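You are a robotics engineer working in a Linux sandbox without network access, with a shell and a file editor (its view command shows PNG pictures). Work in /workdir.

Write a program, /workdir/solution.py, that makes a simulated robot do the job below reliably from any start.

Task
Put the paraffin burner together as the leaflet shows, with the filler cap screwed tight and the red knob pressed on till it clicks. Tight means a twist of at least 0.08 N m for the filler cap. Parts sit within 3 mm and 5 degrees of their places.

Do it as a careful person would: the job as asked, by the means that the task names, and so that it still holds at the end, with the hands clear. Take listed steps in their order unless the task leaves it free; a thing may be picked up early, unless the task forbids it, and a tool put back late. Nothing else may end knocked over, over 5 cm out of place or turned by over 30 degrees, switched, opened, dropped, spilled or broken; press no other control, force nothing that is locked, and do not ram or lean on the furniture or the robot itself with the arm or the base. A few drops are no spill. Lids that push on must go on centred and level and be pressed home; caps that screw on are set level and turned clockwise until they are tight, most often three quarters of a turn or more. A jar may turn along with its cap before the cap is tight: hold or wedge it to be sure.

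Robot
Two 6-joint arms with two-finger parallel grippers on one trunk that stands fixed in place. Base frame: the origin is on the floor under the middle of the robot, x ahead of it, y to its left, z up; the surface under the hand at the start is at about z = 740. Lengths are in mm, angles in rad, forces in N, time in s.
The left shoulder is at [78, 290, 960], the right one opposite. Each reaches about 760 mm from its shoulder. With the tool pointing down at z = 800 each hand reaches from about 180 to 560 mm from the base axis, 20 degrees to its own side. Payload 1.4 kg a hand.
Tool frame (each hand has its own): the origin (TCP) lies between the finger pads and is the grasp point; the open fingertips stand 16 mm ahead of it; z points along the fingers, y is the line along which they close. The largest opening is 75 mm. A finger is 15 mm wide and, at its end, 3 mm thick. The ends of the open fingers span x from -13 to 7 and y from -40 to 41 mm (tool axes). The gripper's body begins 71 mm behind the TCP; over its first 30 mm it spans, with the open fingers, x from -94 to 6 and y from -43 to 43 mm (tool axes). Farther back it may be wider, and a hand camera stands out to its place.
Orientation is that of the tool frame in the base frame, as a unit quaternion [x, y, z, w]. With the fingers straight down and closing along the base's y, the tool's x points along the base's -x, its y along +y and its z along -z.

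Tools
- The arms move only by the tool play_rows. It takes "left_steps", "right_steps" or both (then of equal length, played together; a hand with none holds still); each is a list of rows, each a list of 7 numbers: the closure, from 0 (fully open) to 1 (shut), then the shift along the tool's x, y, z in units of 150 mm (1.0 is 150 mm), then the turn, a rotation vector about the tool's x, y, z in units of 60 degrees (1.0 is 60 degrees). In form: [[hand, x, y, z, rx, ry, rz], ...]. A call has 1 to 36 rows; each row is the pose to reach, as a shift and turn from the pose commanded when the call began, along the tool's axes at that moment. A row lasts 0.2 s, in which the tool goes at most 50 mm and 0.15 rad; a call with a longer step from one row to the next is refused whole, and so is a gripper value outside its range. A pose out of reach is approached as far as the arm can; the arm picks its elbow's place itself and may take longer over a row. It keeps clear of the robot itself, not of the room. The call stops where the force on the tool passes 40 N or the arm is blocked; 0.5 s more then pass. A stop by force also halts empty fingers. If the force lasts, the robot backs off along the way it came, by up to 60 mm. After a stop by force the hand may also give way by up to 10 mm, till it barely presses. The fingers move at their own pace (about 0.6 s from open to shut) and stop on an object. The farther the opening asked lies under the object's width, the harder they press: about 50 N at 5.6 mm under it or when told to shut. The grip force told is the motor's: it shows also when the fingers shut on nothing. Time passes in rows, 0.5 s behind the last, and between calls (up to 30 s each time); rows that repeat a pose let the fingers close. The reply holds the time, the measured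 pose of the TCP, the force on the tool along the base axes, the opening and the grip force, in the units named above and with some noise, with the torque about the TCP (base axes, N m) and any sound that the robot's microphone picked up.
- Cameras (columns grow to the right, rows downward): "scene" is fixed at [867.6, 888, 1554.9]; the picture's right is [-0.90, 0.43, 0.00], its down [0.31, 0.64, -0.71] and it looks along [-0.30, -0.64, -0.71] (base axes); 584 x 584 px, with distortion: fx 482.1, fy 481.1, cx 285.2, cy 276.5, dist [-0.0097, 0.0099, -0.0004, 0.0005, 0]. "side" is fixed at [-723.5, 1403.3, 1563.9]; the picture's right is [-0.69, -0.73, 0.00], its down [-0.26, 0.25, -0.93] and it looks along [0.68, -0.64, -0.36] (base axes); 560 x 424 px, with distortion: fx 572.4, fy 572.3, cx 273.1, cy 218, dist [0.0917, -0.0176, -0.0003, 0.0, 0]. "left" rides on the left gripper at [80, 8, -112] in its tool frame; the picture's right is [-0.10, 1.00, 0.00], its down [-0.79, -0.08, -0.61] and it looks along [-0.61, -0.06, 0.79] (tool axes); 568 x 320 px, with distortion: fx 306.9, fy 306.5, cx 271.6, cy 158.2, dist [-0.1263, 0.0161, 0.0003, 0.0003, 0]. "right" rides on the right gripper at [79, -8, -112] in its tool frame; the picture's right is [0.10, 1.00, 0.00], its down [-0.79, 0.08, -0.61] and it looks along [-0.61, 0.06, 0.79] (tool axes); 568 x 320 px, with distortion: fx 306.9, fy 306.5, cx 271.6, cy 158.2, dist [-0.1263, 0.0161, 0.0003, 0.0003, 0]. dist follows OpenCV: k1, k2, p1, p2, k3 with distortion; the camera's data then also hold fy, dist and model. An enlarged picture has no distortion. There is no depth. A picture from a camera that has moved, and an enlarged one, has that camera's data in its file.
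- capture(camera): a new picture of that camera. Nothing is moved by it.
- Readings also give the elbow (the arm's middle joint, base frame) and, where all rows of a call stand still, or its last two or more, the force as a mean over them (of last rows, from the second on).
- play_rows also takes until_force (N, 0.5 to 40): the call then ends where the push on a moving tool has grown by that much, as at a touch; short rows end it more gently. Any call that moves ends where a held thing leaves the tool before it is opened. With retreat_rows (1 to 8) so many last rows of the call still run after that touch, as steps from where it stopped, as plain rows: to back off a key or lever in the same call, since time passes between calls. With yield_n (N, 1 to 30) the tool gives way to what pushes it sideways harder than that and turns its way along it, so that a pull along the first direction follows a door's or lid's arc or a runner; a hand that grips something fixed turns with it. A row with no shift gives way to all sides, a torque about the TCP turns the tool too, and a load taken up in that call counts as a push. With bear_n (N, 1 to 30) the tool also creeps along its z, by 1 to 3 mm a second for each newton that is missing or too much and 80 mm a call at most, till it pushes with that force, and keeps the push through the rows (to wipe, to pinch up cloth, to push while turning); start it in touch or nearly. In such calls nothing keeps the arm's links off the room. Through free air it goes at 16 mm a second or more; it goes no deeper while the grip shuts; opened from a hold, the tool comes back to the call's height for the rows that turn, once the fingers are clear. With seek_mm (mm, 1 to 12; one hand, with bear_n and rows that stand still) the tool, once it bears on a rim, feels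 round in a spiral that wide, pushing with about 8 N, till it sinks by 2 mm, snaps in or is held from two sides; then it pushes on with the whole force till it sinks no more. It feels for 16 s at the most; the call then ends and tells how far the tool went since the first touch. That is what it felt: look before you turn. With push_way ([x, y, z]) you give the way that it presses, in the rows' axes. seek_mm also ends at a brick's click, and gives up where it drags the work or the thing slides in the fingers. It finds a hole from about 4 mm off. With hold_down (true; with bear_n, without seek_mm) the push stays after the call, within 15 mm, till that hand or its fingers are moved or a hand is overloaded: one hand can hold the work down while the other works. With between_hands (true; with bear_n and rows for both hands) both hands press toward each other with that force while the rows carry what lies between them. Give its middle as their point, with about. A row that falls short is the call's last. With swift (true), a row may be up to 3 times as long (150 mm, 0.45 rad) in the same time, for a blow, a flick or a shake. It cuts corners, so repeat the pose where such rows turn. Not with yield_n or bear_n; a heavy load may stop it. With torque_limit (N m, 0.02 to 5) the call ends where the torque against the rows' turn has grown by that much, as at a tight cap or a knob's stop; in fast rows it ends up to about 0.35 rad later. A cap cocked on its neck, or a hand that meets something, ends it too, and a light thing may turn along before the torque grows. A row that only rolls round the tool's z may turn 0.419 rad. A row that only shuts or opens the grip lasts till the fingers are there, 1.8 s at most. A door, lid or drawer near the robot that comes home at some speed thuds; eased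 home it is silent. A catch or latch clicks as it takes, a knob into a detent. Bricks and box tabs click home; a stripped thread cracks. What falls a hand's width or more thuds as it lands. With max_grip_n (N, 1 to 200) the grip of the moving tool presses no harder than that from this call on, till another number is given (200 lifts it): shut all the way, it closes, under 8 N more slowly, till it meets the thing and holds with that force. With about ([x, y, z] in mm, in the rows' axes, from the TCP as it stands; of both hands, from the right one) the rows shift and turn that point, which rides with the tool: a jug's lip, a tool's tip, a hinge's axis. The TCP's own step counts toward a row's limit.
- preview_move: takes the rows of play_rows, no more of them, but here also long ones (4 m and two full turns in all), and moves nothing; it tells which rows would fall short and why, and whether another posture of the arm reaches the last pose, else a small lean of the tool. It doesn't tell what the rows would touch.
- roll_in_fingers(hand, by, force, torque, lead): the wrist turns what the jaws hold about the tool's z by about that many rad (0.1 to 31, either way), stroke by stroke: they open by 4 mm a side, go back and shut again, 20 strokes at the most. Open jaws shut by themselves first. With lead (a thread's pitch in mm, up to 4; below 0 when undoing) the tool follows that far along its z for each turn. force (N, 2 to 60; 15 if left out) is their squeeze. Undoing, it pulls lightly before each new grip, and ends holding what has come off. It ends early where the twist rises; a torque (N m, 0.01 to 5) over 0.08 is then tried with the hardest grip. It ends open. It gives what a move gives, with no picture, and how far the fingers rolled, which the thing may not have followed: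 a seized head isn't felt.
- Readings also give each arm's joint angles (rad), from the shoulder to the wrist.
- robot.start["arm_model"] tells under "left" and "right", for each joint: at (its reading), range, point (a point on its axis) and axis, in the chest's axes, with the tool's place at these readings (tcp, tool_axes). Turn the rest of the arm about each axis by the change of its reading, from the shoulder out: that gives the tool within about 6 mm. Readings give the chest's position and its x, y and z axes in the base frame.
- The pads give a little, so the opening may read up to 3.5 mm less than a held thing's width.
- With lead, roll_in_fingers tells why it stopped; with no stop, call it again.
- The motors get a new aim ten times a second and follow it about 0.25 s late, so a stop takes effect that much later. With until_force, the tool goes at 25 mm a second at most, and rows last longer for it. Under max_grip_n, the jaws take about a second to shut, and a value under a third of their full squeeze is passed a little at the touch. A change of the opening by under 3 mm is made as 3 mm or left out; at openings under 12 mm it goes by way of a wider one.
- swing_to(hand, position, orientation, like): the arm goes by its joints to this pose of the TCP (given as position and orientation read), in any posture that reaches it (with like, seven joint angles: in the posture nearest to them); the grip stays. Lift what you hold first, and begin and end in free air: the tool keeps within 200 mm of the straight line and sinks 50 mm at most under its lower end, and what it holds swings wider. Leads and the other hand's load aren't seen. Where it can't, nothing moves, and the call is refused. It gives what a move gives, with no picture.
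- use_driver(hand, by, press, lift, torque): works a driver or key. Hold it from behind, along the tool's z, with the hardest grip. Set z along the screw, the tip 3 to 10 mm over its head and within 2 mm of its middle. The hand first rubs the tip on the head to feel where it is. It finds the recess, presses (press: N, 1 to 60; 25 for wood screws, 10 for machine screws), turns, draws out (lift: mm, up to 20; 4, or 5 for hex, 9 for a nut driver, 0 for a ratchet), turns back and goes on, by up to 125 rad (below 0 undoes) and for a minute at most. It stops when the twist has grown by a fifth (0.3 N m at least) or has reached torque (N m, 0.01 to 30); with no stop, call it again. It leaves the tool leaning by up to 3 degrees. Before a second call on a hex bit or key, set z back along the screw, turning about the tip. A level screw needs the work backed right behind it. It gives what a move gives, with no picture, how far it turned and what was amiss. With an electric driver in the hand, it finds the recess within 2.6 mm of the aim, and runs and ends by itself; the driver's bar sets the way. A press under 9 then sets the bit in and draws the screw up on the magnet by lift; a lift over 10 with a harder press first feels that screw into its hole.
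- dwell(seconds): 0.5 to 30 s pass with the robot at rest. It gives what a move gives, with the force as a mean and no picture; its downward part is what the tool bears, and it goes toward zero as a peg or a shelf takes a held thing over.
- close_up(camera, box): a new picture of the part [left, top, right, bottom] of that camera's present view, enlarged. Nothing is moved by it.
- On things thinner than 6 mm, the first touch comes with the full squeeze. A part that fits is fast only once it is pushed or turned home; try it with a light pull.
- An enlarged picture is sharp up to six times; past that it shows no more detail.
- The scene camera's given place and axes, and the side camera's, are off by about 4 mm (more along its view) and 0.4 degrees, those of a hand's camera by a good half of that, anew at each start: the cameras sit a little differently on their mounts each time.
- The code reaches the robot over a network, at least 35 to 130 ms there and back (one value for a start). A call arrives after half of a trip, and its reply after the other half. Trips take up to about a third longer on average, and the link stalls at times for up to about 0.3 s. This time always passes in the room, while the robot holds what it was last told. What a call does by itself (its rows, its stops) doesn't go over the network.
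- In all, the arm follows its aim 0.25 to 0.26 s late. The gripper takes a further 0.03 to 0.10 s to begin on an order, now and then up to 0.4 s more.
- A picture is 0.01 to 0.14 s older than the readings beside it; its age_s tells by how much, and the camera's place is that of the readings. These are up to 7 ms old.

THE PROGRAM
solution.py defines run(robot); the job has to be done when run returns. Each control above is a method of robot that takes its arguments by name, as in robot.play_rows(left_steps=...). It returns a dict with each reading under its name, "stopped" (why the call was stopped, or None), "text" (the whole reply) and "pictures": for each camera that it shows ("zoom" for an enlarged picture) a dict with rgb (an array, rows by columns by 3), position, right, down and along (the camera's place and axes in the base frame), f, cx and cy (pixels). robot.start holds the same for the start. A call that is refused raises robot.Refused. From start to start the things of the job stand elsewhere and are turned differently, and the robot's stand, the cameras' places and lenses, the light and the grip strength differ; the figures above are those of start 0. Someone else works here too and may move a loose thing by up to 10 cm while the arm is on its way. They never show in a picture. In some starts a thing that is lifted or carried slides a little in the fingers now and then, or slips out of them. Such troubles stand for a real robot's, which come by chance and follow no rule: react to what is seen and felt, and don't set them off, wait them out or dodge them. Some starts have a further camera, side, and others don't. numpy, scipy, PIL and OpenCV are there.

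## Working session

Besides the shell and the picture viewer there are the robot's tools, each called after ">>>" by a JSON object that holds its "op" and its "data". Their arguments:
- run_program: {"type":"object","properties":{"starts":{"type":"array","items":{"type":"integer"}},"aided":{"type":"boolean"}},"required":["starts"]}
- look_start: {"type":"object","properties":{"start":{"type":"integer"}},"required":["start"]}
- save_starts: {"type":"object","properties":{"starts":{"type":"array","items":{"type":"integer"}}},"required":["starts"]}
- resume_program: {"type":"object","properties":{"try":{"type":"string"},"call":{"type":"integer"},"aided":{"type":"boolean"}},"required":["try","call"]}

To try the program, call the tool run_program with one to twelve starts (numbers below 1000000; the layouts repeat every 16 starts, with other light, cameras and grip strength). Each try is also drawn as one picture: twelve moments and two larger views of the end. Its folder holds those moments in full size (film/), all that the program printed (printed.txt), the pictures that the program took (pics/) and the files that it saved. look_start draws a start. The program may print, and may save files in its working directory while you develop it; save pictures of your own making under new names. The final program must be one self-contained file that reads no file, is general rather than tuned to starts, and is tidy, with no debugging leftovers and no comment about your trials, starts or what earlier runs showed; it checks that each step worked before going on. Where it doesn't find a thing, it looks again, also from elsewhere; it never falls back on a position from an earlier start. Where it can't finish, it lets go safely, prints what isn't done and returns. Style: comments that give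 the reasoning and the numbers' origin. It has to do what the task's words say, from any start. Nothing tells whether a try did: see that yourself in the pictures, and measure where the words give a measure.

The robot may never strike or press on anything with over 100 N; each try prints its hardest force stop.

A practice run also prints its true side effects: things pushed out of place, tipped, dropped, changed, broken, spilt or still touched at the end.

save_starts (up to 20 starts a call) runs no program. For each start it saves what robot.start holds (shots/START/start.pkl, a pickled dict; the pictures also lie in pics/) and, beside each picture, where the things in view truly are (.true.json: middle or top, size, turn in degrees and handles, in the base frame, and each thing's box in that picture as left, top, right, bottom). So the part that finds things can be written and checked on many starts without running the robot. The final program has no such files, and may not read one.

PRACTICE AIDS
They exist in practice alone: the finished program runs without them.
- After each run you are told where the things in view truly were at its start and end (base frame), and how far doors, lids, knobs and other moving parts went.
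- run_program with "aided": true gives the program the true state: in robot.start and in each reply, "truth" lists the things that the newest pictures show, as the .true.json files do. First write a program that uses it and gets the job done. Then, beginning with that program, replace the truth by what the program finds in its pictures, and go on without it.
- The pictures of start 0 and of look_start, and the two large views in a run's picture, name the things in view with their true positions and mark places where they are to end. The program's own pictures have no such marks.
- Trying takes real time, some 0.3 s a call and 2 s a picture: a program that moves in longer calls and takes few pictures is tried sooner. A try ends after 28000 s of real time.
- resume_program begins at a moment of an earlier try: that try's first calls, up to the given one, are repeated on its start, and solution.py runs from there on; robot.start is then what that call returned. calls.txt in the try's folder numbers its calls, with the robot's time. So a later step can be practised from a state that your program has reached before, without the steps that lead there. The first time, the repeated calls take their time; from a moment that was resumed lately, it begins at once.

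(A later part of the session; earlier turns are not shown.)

View /workdir/v/a.png

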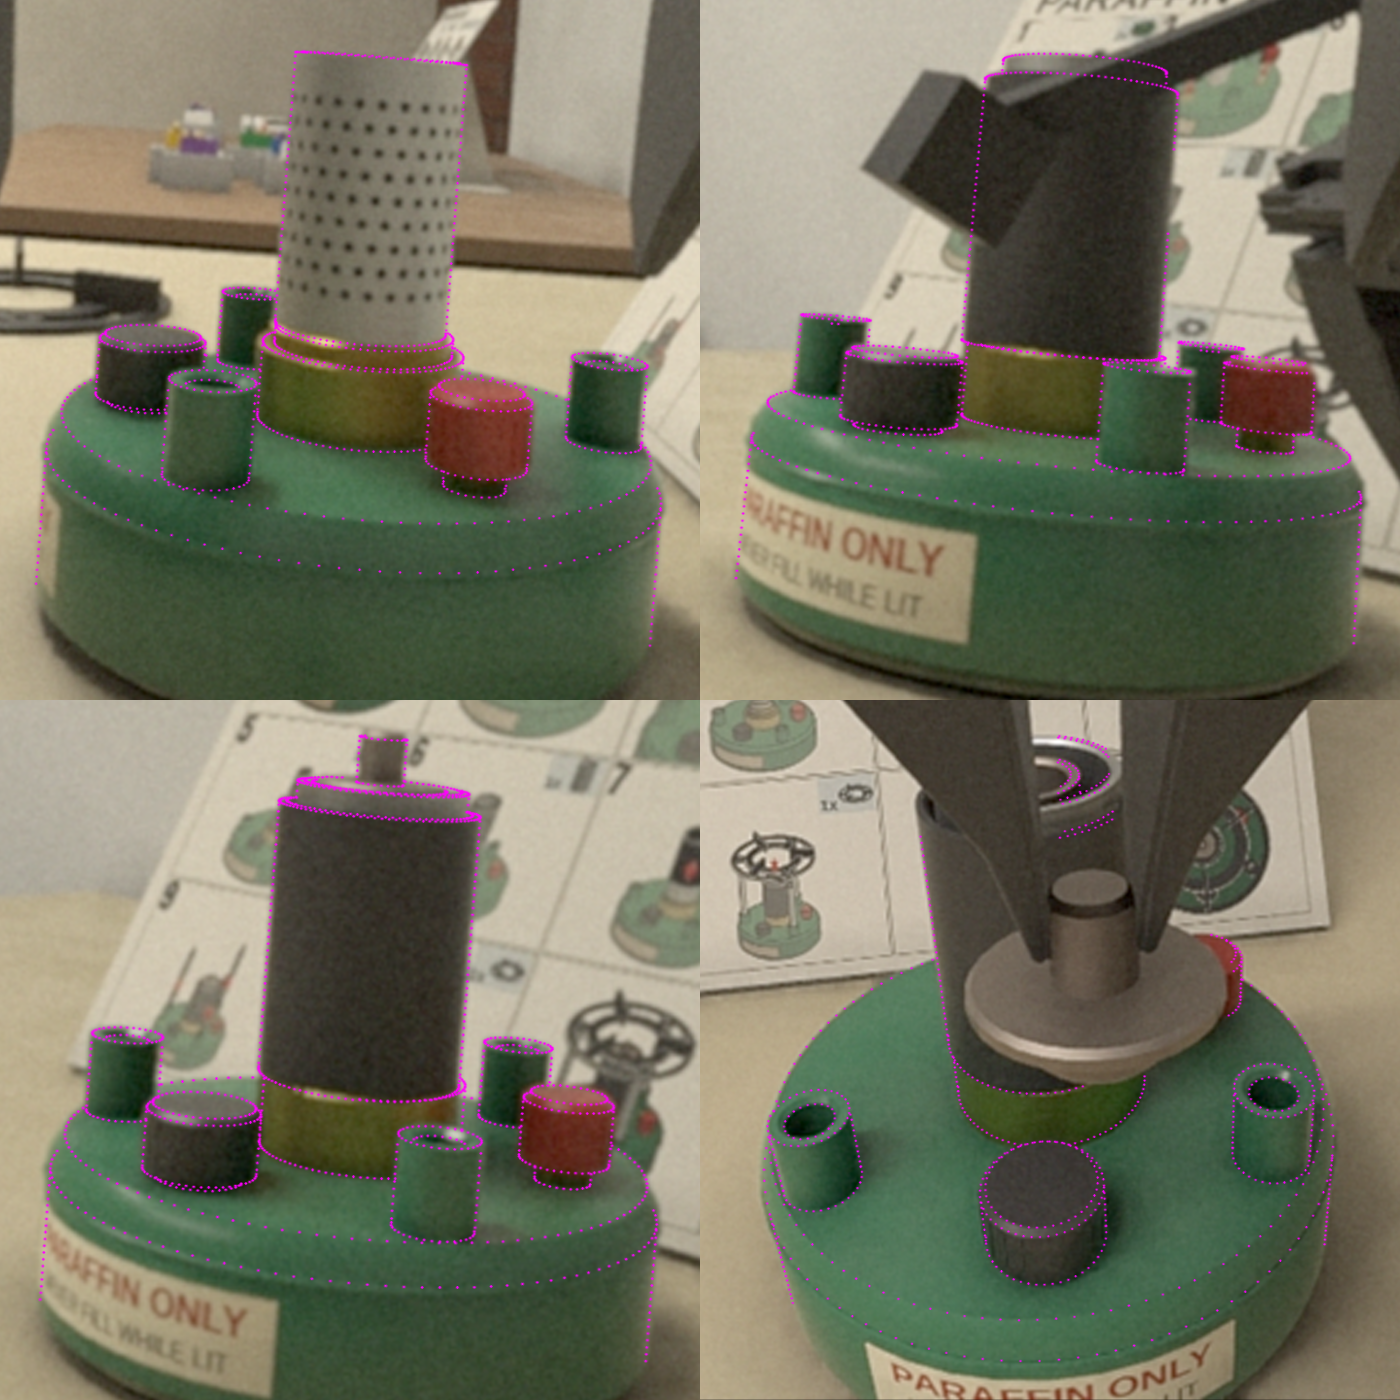

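```bash
cd /workdir && wc src/*.py exp/dbg.py && cat src/a_kin.py src/b_vis.py
```

```text
   129    557   3999 src/a_kin.py
   365   2739  19629 src/b_vis.py
    64    655   4305 src/c_parts.py
    72    582   4090 src/d_cal.py
   245   1797  13352 src/e_arm.py
   226   1486  11306 src/f_room.py
   256   1923  15866 src/g_eyes.py
   257   1938  14730 src/h_hands.py
   280   1856  15561 src/i_job.py
    70    485   4063 exp/dbg.py
  1964  14018 106901 total
import copy
import functools

import cv2
import numpy as np
from scipy.sparse.csgraph import dijkstra
from scipy.spatial import ConvexHull
from scipy.spatial.distance import cdist
from scipy.spatial.transform import Rotation

TABLE = 740.0
UP = np.array([0.0, 0.0, 1.0])


class Trouble(Exception):
    """A step didn't work out; the text says why."""


# ---------------------------------------------------------------- geometry

def unit(v):
    v = np.asarray(v, float)
    return v / np.linalg.norm(v, axis=-1, keepdims=True)


def rot(v):
    return cv2.Rodrigues(np.asarray(v, float).reshape(3, 1))[0]


def rotvec(R):
    return Rotation.from_matrix(R).as_rotvec()


def pose(p=(0, 0, 0), R=None):
    T = np.eye(4)
    T[:3, 3] = p
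    if R is not None:
        T[:3, :3] = R
    return T


def inv(T):
    return pose(-T[:3, :3].T @ T[:3, 3], T[:3, :3].T)


def apply(T, points):
    return np.asarray(points, float) @ T[:3, :3].T + T[:3, 3]


def yawed(angle):
    return rot([0, 0, angle])


def heading_of(v):
    return np.arctan2(v[1], v[0])


def wrap(angle, period=2 * np.pi):
    return (angle + period / 2) % period - period / 2


def tool_axes(heading, pitch):
    """Fingers closing level, leaning out by pitch toward heading; the camera is on the near side."""
    return yawed(heading) @ rot([0, np.pi - pitch, 0])


def pitch_of(T):
    return np.arctan2(-T[2, 0], -T[2, 2])


def facing(T):
    """The heading that a tool leans toward."""
    return heading_of(T[:, 1]) - np.pi / 2


def raised(T, height):
    return pose(UP * height) @ T


# Link lengths, from robot.start["arm_model"] turned back to zero readings.
SHOULDER_Z, SHOULDER_OUT = 960.0, 20.0
UPPER_ARM, FOREARM, FOREARM_BEND = 264.0, np.hypot(245.0, 60.0), np.arctan2(60.0, 245.0)
WRIST_LINK, HAND_LENGTH, HAND_OFFSET = 74.0, 166.3, 44.0
LIMITS = np.array([[-2.583, 3.019], [-1.536, 2.059], [0.035, 3.054], [-1.536, 1.536], [0.035, 3.107], [-2.059, 2.059]])


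class Chain:
    """Kinematics of one arm; side is +1 for the left and -1 for the right."""

    def __init__(self, side):
        self.side = side
        self.base = np.array([60.0, 300.0 * side, SHOULDER_Z])
        self.flange = np.array([[1.0, 0, 0], [0, 0, -side], [0, side, 0]])

    def frames(self, q):
        """Tool pose, and a point and the axis of each joint."""
        s = self.side
        steps = [((0, 0, 0), (0, 0, -s)), ((SHOULDER_OUT, 0, 0), (0, 1, 0)), ((0, 0, UPPER_ARM), (0, 1, 0)),
                 ((-60.0, 0, 245.0), (0, 1, 0)), ((0, 0, WRIST_LINK), (-s, 0, 0)), ((0, 0, 0), (0, 1, 0))]
        p, R, points, axes = self.base, np.eye(3), [], []
        for (offset, axis), angle in zip(steps, q):
            p = p + R @ offset
            points.append(p)
            axes.append(R @ axis)
            R = R @ rot(np.multiply(axis, angle))
        R = R @ self.flange
        return pose(p + R @ [HAND_OFFSET, 0, HAND_LENGTH], R), np.array(points), np.array(axes)

    def tool(self, q):
        return self.frames(q)[0]

    def joints(self, T):
        """Elbow-up joint angles for a tool pose, or None when the arm is too short."""
        s, R = self.side, T[:3, :3]
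        w = T[:3, 3] - R @ [HAND_OFFSET, 0, HAND_LENGTH] - self.base
        heading = heading_of(w)
        R = yawed(-heading) @ R
        q5 = np.arccos(np.clip(-s * R[1, 2], -1, 1))
        lean = np.arctan2(R[0, 2], R[2, 2]) % (2 * np.pi)
        rest = rot([s * q5, 0, 0]) @ rot([0, -lean, 0]) @ R @ self.flange.T
        out = np.hypot(w[0], w[1]) - SHOULDER_OUT - WRIST_LINK * np.sin(lean)
        up = w[2] - WRIST_LINK * np.cos(lean)
        c = (out ** 2 + up ** 2 - UPPER_ARM ** 2 - FOREARM ** 2) / (2 * UPPER_ARM * FOREARM)
        if abs(c) > 1:
            return None
        bend = np.arccos(c)
        q2 = np.arctan2(out, up) - np.arctan2(FOREARM * np.sin(bend), UPPER_ARM + FOREARM * c)
        q3 = bend + FOREARM_BEND
        return np.array([-s * heading, q2, q3, wrap(lean - q2 - q3), q5, np.arctan2(rest[0, 2], rest[0, 0])])


# ---------------------------------------------------------------- shapes

class Shape:
    """A rigid set of turned bodies and blocks, with just enough to predict its edges and to keep clear of it."""

    def __init__(self, rings=(), circles=(), walls=(), lines=(), solids=()):
        self.rings = np.reshape(rings, (-1, 6))       # x, y, inner r, outer r, z0, z1: what hides things
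        self.circles = np.reshape(circles, (-1, 4))   # x, y, z, r: creases that show as edges
        self.walls = np.reshape(walls, (-1, 5))       # x, y, r, z0, z1: cylinders that show an outline
        self.lines = np.reshape(lines, (-1, 6))       # both ends of a straight crease
        self.solids = np.reshape(solids, (-1, 7))     # middle, half sides and rounding of upright boxes

    def __add__(self, other):
        return Shape(*(np.vstack(pair) for pair in zip(vars(self).values(), vars(other).values())))

    def at(self, x=0.0, y=0.0, z=0.0):
        return Shape(self.rings + [x, y, 0, 0, z, z], self.circles + [x, y, z, 0],
                     self.walls + [x, y, 0, z, z], self.lines + [x, y, z, x, y, z], self.solids + [x, y, z, 0, 0, 0, 0])

    def boxes(self):
        """The corners of a box round each solid."""
        signs = np.array([(x, y, z) for x in (-1, 1) for y in (-1, 1) for z in (-1, 1)])
        return self.solids[:, None, :3] + signs * (self.solids[:, 3:6] + self.solids[:, 6:] * [1, 1, 0])[:, None]

    def distance(self, points):
        """From each point to the nearest solid; negative inside."""
        d = np.abs(points[:, None] - self.solids[:, :3]) - self.solids[:, 3:6]
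        out = np.hypot(np.maximum(d[..., 0], 0), np.maximum(d[..., 1], 0)) - self.solids[:, 6]
        inside = np.minimum(np.maximum(out, d[..., 2]), 0)
        return (np.hypot(np.maximum(out, 0), np.maximum(d[..., 2], 0)) + inside).min(1)

    def hides(self, points, eye, shrink=0.25):
        """Which points lie behind one of the rings, seen from eye."""
        if not len(self.rings):
            return np.zeros(len(points), bool)
        x, y, inner, outer, z0, z1 = self.rings.T[:, :, None]
        d = eye - points
        dz = np.where(np.abs(d[:, 2]) < 1e-6, 1e-6, d[:, 2])
        ta, tb = (z0 + shrink - points[:, 2]) / dz, (z1 - shrink - points[:, 2]) / dz
        t0, t1 = np.maximum(np.minimum(ta, tb), 0), np.minimum(np.maximum(ta, tb), 1)
        px, py = points[:, 0] - x, points[:, 1] - y

        def radius(t):
            return np.hypot(px + t * d[:, 0], py + t * d[:, 1])
        nearest = np.clip(-(px * d[:, 0] + py * d[:, 1]) / (d[:, 0] ** 2 + d[:, 1] ** 2 + 1e-9), t0, t1)
        farthest = np.maximum(radius(t0), radius(t1))
        return ((t1 > t0) & (radius(nearest) < outer - shrink) & (farthest > inner + shrink)).any(0)

    def samples(self, eye, spacing):
        """Points along all edges, as seen from eye, and their tangents."""
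        out = []
        for x, y, z, r in self.circles:
            n = int(np.clip(6.3 * r / spacing, 12, 120))
            a = (np.arange(n) + 0.5) * 2 * np.pi / n
            c, s = np.cos(a), np.sin(a)
            out.append((np.c_[x + r * c, y + r * s, np.full(n, z)], np.c_[-s, c, 0 * a]))
        straight = list(self.lines)
        for x, y, r, z0, z1 in self.walls:
            toward, half = np.arctan2(eye[1] - y, eye[0] - x), np.arccos(min(r / np.hypot(eye[0] - x, eye[1] - y), 1))
            for a in (toward - half, toward + half):
                straight.append([x + r * np.cos(a), y + r * np.sin(a), z0, x + r * np.cos(a), y + r * np.sin(a), z1])
        for line in np.reshape(straight, (-1, 2, 3)):
            n = int(np.linalg.norm(line[1] - line[0]) / spacing) + 1
            t = (np.arange(n)[:, None] + 0.5) / n
            out.append((line[0] + t * (line[1] - line[0]), np.tile(unit(line[1] - line[0]), (n, 1))))
        return np.vstack([p for p, _ in out]), np.vstack([t for _, t in out])


def turned(levels, creases):
    """A turned body from its levels (z, bore radius, outer radius), foot first, and its creases (z, r)."""
    rings, walls, solids = [], [], []
    for (z0, in0, out0), (z1, in1, out1) in zip(levels, levels[1:]):
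        if z1 > z0:
            n = 1 if (in0, out0) == (in1, out1) else int(np.ceil((z1 - z0) / 2))
            for k in range(n):
                t = np.array([k, k + 1]) / n
                bore = max(in0 + t * (in1 - in0))
                rings.append([0, 0, bore or -1, min(out0 + t * (out1 - out0)), *(z0 + t * (z1 - z0))])
            if out0 == out1 and z1 - z0 > 3:
                walls.append([0, 0, out0, z0 + 0.5, z1 - 0.5])
            solids.append([0, 0, (z0 + z1) / 2, 0, 0, (z1 - z0) / 2, max(out0, out1)])
    return Shape(rings, [(0, 0, z, r) for z, r in creases], walls, solids=solids)


def block(low, high):
    return Shape(solids=np.r_[np.add(low, high) / 2, np.subtract(high, low) / 2, 0])


# ---------------------------------------------------------------- pictures

class View:
    """One picture with its camera; T is the camera's pose in the frame that things are sought in."""

    def __init__(self, picture, frame=np.eye(4)):
        axes = np.c_[picture["right"], picture["down"], picture["along"]]
        self.T = inv(frame) @ pose(picture["position"], Rotation.from_matrix(axes).as_matrix())
        self.f = np.array([picture["f"], picture.get("fy", picture["f"])])
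        self.c = np.array([picture["cx"], picture["cy"]])
        self.rgb = np.ascontiguousarray(picture["rgb"])
        if "dist" in picture:
            K = np.array([[self.f[0], 0, self.c[0]], [0, self.f[1], self.c[1]], [0, 0, 1]])
            self.rgb = cv2.undistort(self.rgb, K, np.asarray(picture["dist"], float))
        self.size = np.array(self.rgb.shape[1::-1])
        self.free = np.ones(self.rgb.shape[:2], np.uint8)
        self.hiders = {}
        self.cache = {}

    def project(self, points):
        """Pixels and depths of points given in the frame."""
        p = (np.asarray(points, float) - self.T[:3, 3]) @ self.T[:3, :3]
        return p[..., :2] / np.maximum(p[..., 2:], 1.0) * self.f + self.c, p[..., 2]

    def ray(self, uv):
        xy = (np.asarray(uv, float) - self.c) / self.f
        return unit(np.concatenate([xy, np.ones_like(xy[..., :1])], -1)) @ self.T[:3, :3].T

    def at_height(self, uv, z):
        d = self.ray(uv)
        return self.T[:3, 3] + d * ((z - self.T[2, 3]) / d[..., 2:])

    def sees(self, uv, border=2):
        ok = ((uv >= border) & (uv <= self.size - 1 - border)).all(-1)
        ij = np.clip(np.round(uv).astype(int), 0, self.size - 1)
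        return ok & (self.free[ij[..., 1], ij[..., 0]] > 0)

    def shows(self, point, beyond=0.0):
        """Whether a point is in the picture, or less than so many mm beyond its sides."""
        uv, depth = self.project(point)
        return depth > 60 and (np.abs(uv - self.size / 2) < self.size / 2 + beyond * self.f / depth).all()

    def unhidden(self, points):
        """Which points no known thing stands in front of."""
        keep = np.ones(len(points), bool)
        for thing, P in self.hiders.items():
            keep[keep] = ~thing.shape.hides(apply(inv(P), points[keep]), apply(inv(P), self.T[:3, 3]), -1.0)
        return keep

    def colours(self, points):
        """Logarithms of the colours at those points that show."""
        uv, depth = self.project(points)
        keep = self.sees(uv) & (depth > 20)
        if keep.any():
            keep[keep] = self.unhidden(points[keep])
        return np.log(self.rgb[tuple(uv[keep].round().astype(int).T[::-1])] + 10.0)

    def mask(self, corners, grow=0.0):
        """Leave out the part of the picture that a convex body covers, and grow mm more."""
        ahead = self.project(corners)[1] - 25
        cuts = [a + (b - a) * s / (s - t) for a, s in zip(corners, ahead) for b, t in zip(corners, ahead) if s > 0 > t]
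        if ahead.max() > 0:
            uv, depth = self.project(np.vstack([corners[ahead > 0]] + cuts))
            hull = cv2.convexHull(uv.astype(np.int32))
            cv2.fillConvexPoly(self.free, hull, 0)
            cv2.polylines(self.free, [hull], True, 0, int(np.clip(2 * grow * self.f[0] / depth.mean(), 1, 200)))

    def green(self):
        """The same view with only what is green in it: green is about 1.6 times red on the tank, 0.9 on the table."""
        view, image = copy.copy(self), np.log(cv2.GaussianBlur(self.rgb, (0, 0), 1.0) + 10.0)
        view.rgb, view.cache = 200 * np.clip((image[..., 1] - image[..., 0] - 0.1) / 0.15, 0, 1)[..., None] * np.ones(3), {}
        return view

    def slopes(self, shrink, blur):
        """Colour gradients at a reduced size, in units of the faintest step that stands out from the grain.

        They are taken of the logarithm, so that dim and bright light give the same contrast.
        """
        w, h = self.size // shrink
        image = np.log(self.rgb[:h * shrink, :w * shrink].astype(np.float32) + 30)
        image = cv2.GaussianBlur(cv2.resize(image, (w, h), interpolation=cv2.INTER_AREA), (0, 0), blur)
        gx, gy = (cv2.Sobel(image, cv2.CV_32F, *d, scale=max(blur, 0.8) * 2.5 / 8) for d in ((1, 0), (0, 1)))
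        faint = float(np.clip(3.5 * np.percentile(np.linalg.norm(gx[::3, ::3], axis=2), 30), 0.025, 0.06))
        return gx / faint, gy / faint

    def edge_maps(self, shrink):
        """Edge strength in eight directions, less what clutter gives in any direction; ninth, where the view is free.

        They are kept in hundredths, as bytes, since a search needs those of many pictures.
        """
        if shrink not in self.cache:
            gx, gy = self.slopes(shrink, 0.4)
            free = cv2.resize(self.free, gx.shape[1::-1], interpolation=cv2.INTER_NEAREST)
            slope = [np.linalg.norm(gx * np.cos(a) + gy * np.sin(a), axis=2) for a in np.arange(8, dtype=np.float32) * np.pi / 8]
            maps = [cv2.GaussianBlur(clarity(slope[k] / 1.5, slope[k - 4] / 1.5), (0, 0), 0.6) for k in range(8)]
            clutter = cv2.GaussianBlur(np.mean(maps, 0), (0, 0), 2.5)
            maps = np.round(100 * np.array([(m - clutter) * free for m in maps] + [free])).astype(np.int8)
            self.cache[shrink] = np.pad(maps, ((0, 0), (1, 1), (1, 1)))
        return self.cache[shrink]

    def edges(self, shape, T, spacing, beyond=False):
        """A shape's edge points that show (or lie beyond the picture): in its frame, in pixels, and their normals."""
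        eye = apply(inv(T), self.T[:3, 3])
        points, tangents = shape.samples(eye, spacing)
        uv, depth = self.project(apply(T, points))
        keep = (self.sees(uv) | beyond) & (depth > 20)
        keep[keep] = ~shape.hides(points[keep], eye)
        keep[keep] = self.unhidden(apply(T, points[keep]))
        points, uv = points[keep], uv[keep]
        along = self.project(apply(T, points + 0.1 * tangents[keep]))[0] - uv
        return points, uv, unit(along[:, ::-1] * [1, -1] + 1e-12)


def clarity(across, along):
    """0 to 1: how clearly there is an edge in the expected direction, from the slopes across and along it."""
    step = np.maximum(across - 1.5 * along, 0)
    return step ** 2 / (step ** 2 + 1)


def find_edges(view, uv, normal, reach):
    """Offset of the nearest clear edge along each normal, within reach pixels, and its weight."""
    blur = 1.0 if reach < 5 else 1.5 if reach < 12 else 2.5
    step = blur / 2
    offsets = np.arange(-int(reach / step) - 1, int(reach / step) + 2) * step
    grid = uv[:, None] + offsets[None, :, None] * normal[:, None]
    # The mean of three places along the edge has less grain.
    beside = 2 * blur * normal[:, None, ::-1] * [1, -1]
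    gx, gy = (np.mean([cv2.remap(g, (grid + k * beside).astype(np.float32), None, cv2.INTER_CUBIC) for k in (-1, 0, 1)], 0)
              for g in view.slopes(1, blur))
    nx, ny = normal.T[:, :, None, None]
    across, along = np.linalg.norm(gx * nx + gy * ny, axis=2) * view.sees(grid, 1), np.linalg.norm(gx * ny - gy * nx, axis=2)
    left, mid, right = across[:, :-2], across[:, 1:-1], across[:, 2:]
    weight = clarity(mid, along[:, 1:-1]) * ((mid >= left) & (mid > right) & (left * right > 0))
    best = np.argmax(weight * np.exp(-2 * (offsets[1:-1] / reach) ** 2), 1)
    left, mid, right, weight = (a[np.arange(len(uv)), best] for a in (left, mid, right, weight))
    peak = np.clip(0.5 * (left - right) / np.minimum(left - 2 * mid + right, -1e-9), -1, 1)
    return offsets[1:-1][best] + step * peak, weight


def moved(T, twist):
    """T after a shift and a turn, both along its own axes."""
    return T @ pose(twist[:3], rot(twist[3:]))


def twist_between(A, B):
    D = inv(A) @ B
    return np.r_[D[:3, 3], rotvec(D[:3, :3])]


def spread(shift, tilt, spin, pivot=(0, 0, 0)):
    """Covariance of a pose from its doubts: in mm at the pivot, in degrees about level axes and about its own z."""
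    lever = np.eye(6)
    lever[:3, 3:] = np.cross(np.eye(3), pivot)
    doubts = np.r_[np.broadcast_to(shift, 3), np.radians(np.r_[np.broadcast_to(tilt, 2), spin])]
    return (lever * doubts ** 2) @ lever.T


class Fit:
    def __init__(self, T, support=0.0, count=0, cov=None):
        self.T, self.support, self.count, self.cov = T, support, count, cov


def refine(views, shape, T, expected, cov, reaches=(1.5, 1.0, 0.6, 0.6), spacing=2.0):
    """Pull the shape's edges onto the picture's, within a shrinking reach (mm); expected and cov are the prior."""
    prior = np.linalg.inv(cov)
    for reach in reaches:
        found = []
        for view in views:
            points, uv, normal = view.edges(shape, T, spacing)
            if len(points):
                depth = view.project(apply(T, points))[1]
                pixels = max(reach * view.f[0] / np.median(depth), 2.0)
                offset, weight = find_edges(view, uv, normal, pixels)
                found.append((view, points, uv + offset[:, None] * normal, normal, weight, pixels))
        if not found:
            return Fit(T)
        for _ in range(3):
            H, g, hits = prior.copy(), prior @ twist_between(T, expected), []
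            for view, points, target, normal, weight, pixels in found:
                uv, depth = view.project(apply(T, points))
                miss = ((target - uv) * normal).sum(1)
                n = normal * view.f / depth[:, None]
                pull = np.c_[n, -(n * (uv - view.c) / view.f).sum(1)] @ view.T[:3, :3].T @ T[:3, :3]
                J = np.c_[pull, np.cross(points, pull)]
                hits.append(weight / (1 + (miss / (0.4 * pixels)) ** 2) ** 2)
                w = hits[-1] / pixels ** 2
                H += J.T @ (J * w[:, None])
                g += J.T @ (w * miss)
            T = moved(T, np.linalg.solve(H, g))
    hits = np.concatenate(hits)
    return Fit(T, float(hits.mean()), len(hits), np.linalg.inv(H))


def scan(views, shape, T, shifts, grain):
    """For each shift of T, how well the shape's edges lie on those of the pictures, to within about grain mm."""
    total, seen, count = np.zeros(len(shifts)), np.zeros(len(shifts)), 1
    for view in views:
        points, _, normal = view.edges(shape, T, 3 * grain, beyond=True)
        if len(points):
            keep = np.linspace(0, len(points) - 1, min(len(points), 300)).astype(int)
            p = apply(inv(view.T) @ T, points[keep]).astype(np.float32)
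            shrink = max(1, int(round(grain * view.f[0] / np.median(p[:, 2]))))
            maps = view.edge_maps(shrink)
            x, y, z = p.T[:, None] + (shifts @ view.T[:3, :3]).astype(np.float32).T[:, :, None]
            u, v = (np.clip((a / np.maximum(z, 1) * float(f) + float(c + 0.5)) / shrink + 1, 0, n - 1).astype(np.int32)
                    for a, f, c, n in zip((x, y), view.f, view.c, maps.shape[:0:-1]))
            direction = np.round(heading_of(normal[keep].T) * 8 / np.pi).astype(int) % 8
            total += maps[direction, v, u].sum(1)
            seen += maps[8, v, u].sum(1)
            count = max(count, len(keep))
    return total / (seen + 100 * count)    # as if one more view had shown nothing: that tells against what is barely seen


def lattice(reach, grain):
    """Points grain apart in an ellipsoid with these half axes."""
    reach = np.broadcast_to(reach, 3)
    axes = [np.arange(-int(r / grain), int(r / grain) + 1) * grain for r in reach]
    points = np.stack(np.meshgrid(*axes), -1).reshape(-1, 3)
    return points[np.linalg.norm(points / np.maximum(reach, 1e-6), axis=1) < 1.15]


def peaks(scores, points, apart, count):
    """Indices of the best scores whose points are apart from each other."""
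    found, scores = [], scores.copy()
    while len(found) < count and scores.max() > 0:
        found.append(np.argmax(scores))
        scores[np.linalg.norm(points - points[found[-1]], axis=1) < apart] = 0
    return found


def locate(views, shape, T, reach, cov, variants=(np.eye(4),), grain=0.8, tries=3):
    """The best fit of a shape within reach mm (along its axes) of T, or of one of these variants of T."""
    shifts, found = lattice(reach, grain) @ T[:3, :3].T, []
    for V in variants:
        scores = scan(views, shape, T @ V, shifts, grain)
        found += [(scores[k], pose(shifts[k]) @ T @ V) for k in peaks(scores, shifts, 3 * grain, tries)]
    found.sort(key=lambda guess: -guess[0])
    reaches = [r for r in (6.0, 4.0, 2.5) if r <= 2 * grain] + [1.5, 1.0, 0.6, 0.6]
    fits = [refine(views, shape, G, T, cov, reaches) for _, G in found[:tries]]
    return max(fits, key=lambda fit: fit.support, default=Fit(T))


def tint(views, shape, T, floor):
    """A shape's colour against that of the table round it, as logarithms: brightness, red and blue less green."""
    circle = np.c_[np.cos(np.arange(16) * np.pi / 8), np.sin(np.arange(16) * np.pi / 8), np.zeros(16)]
    core = apply(T, np.vstack([[x, y, z] + circle * (max(inner, 0) + outer) / 2 for x, y, inner, outer, z0, z1 in shape.rings
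                               for z in np.linspace(z0, z1, int((z1 - z0) * outer / 150) + 3)[1:-1]]))
    middle = core.mean(0)
    table = [*middle[:2], floor] + circle * (1.5 * np.linalg.norm(core - middle, axis=1).max() + 15)
    pairs = [(view.colours(core), view.colours(table)) for view in views if view.shows(middle, 60)]
    colours = [np.median(own, 0) - np.median(ground, 0) for own, ground in pairs if len(own) > len(core) / 3 and len(ground) > 3]
    red, green, blue = np.median(colours, 0) if colours else np.full(3, np.nan)
    return np.array([(red + green + blue) / 3, red - green, blue - green])


def sweep(views, shape, centre, reach, grain, variants=(np.eye(4),)):
    """Poses that suit a shape on the level of centre and within reach mm of it, each after its score.

    A shape looks much the same anywhere in a tile of 30 grains, so its edges are worked out once for each tile.
    """
    shifts = np.stack(np.meshgrid(*[np.arange(-15, 16) * grain] * 2, [0]), -1).reshape(-1, 3)
    found = []
    for tile in centre + lattice([reach + 10, reach + 10, 0], 30 * grain):
        near = [view for view in views if view.shows(tile + 20 * UP, 23 * grain)]
        for V in variants if near else ():
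            scores = scan(near, shape, pose(tile) @ V, shifts, grain)
            found += [(scores[k], pose(tile + shifts[k]) @ V) for k in peaks(scores, shifts, 7 * grain, 2)]
    return found


def best_apart(found, apart, count):
    """The best of some scored poses that are apart from each other."""
    scores, places = np.array([0.0] + [s for s, _ in found]), np.array([np.zeros(3)] + [T[:3, 3] for _, T in found])
    return [found[k - 1] for k in peaks(scores, places, apart, count)]
```

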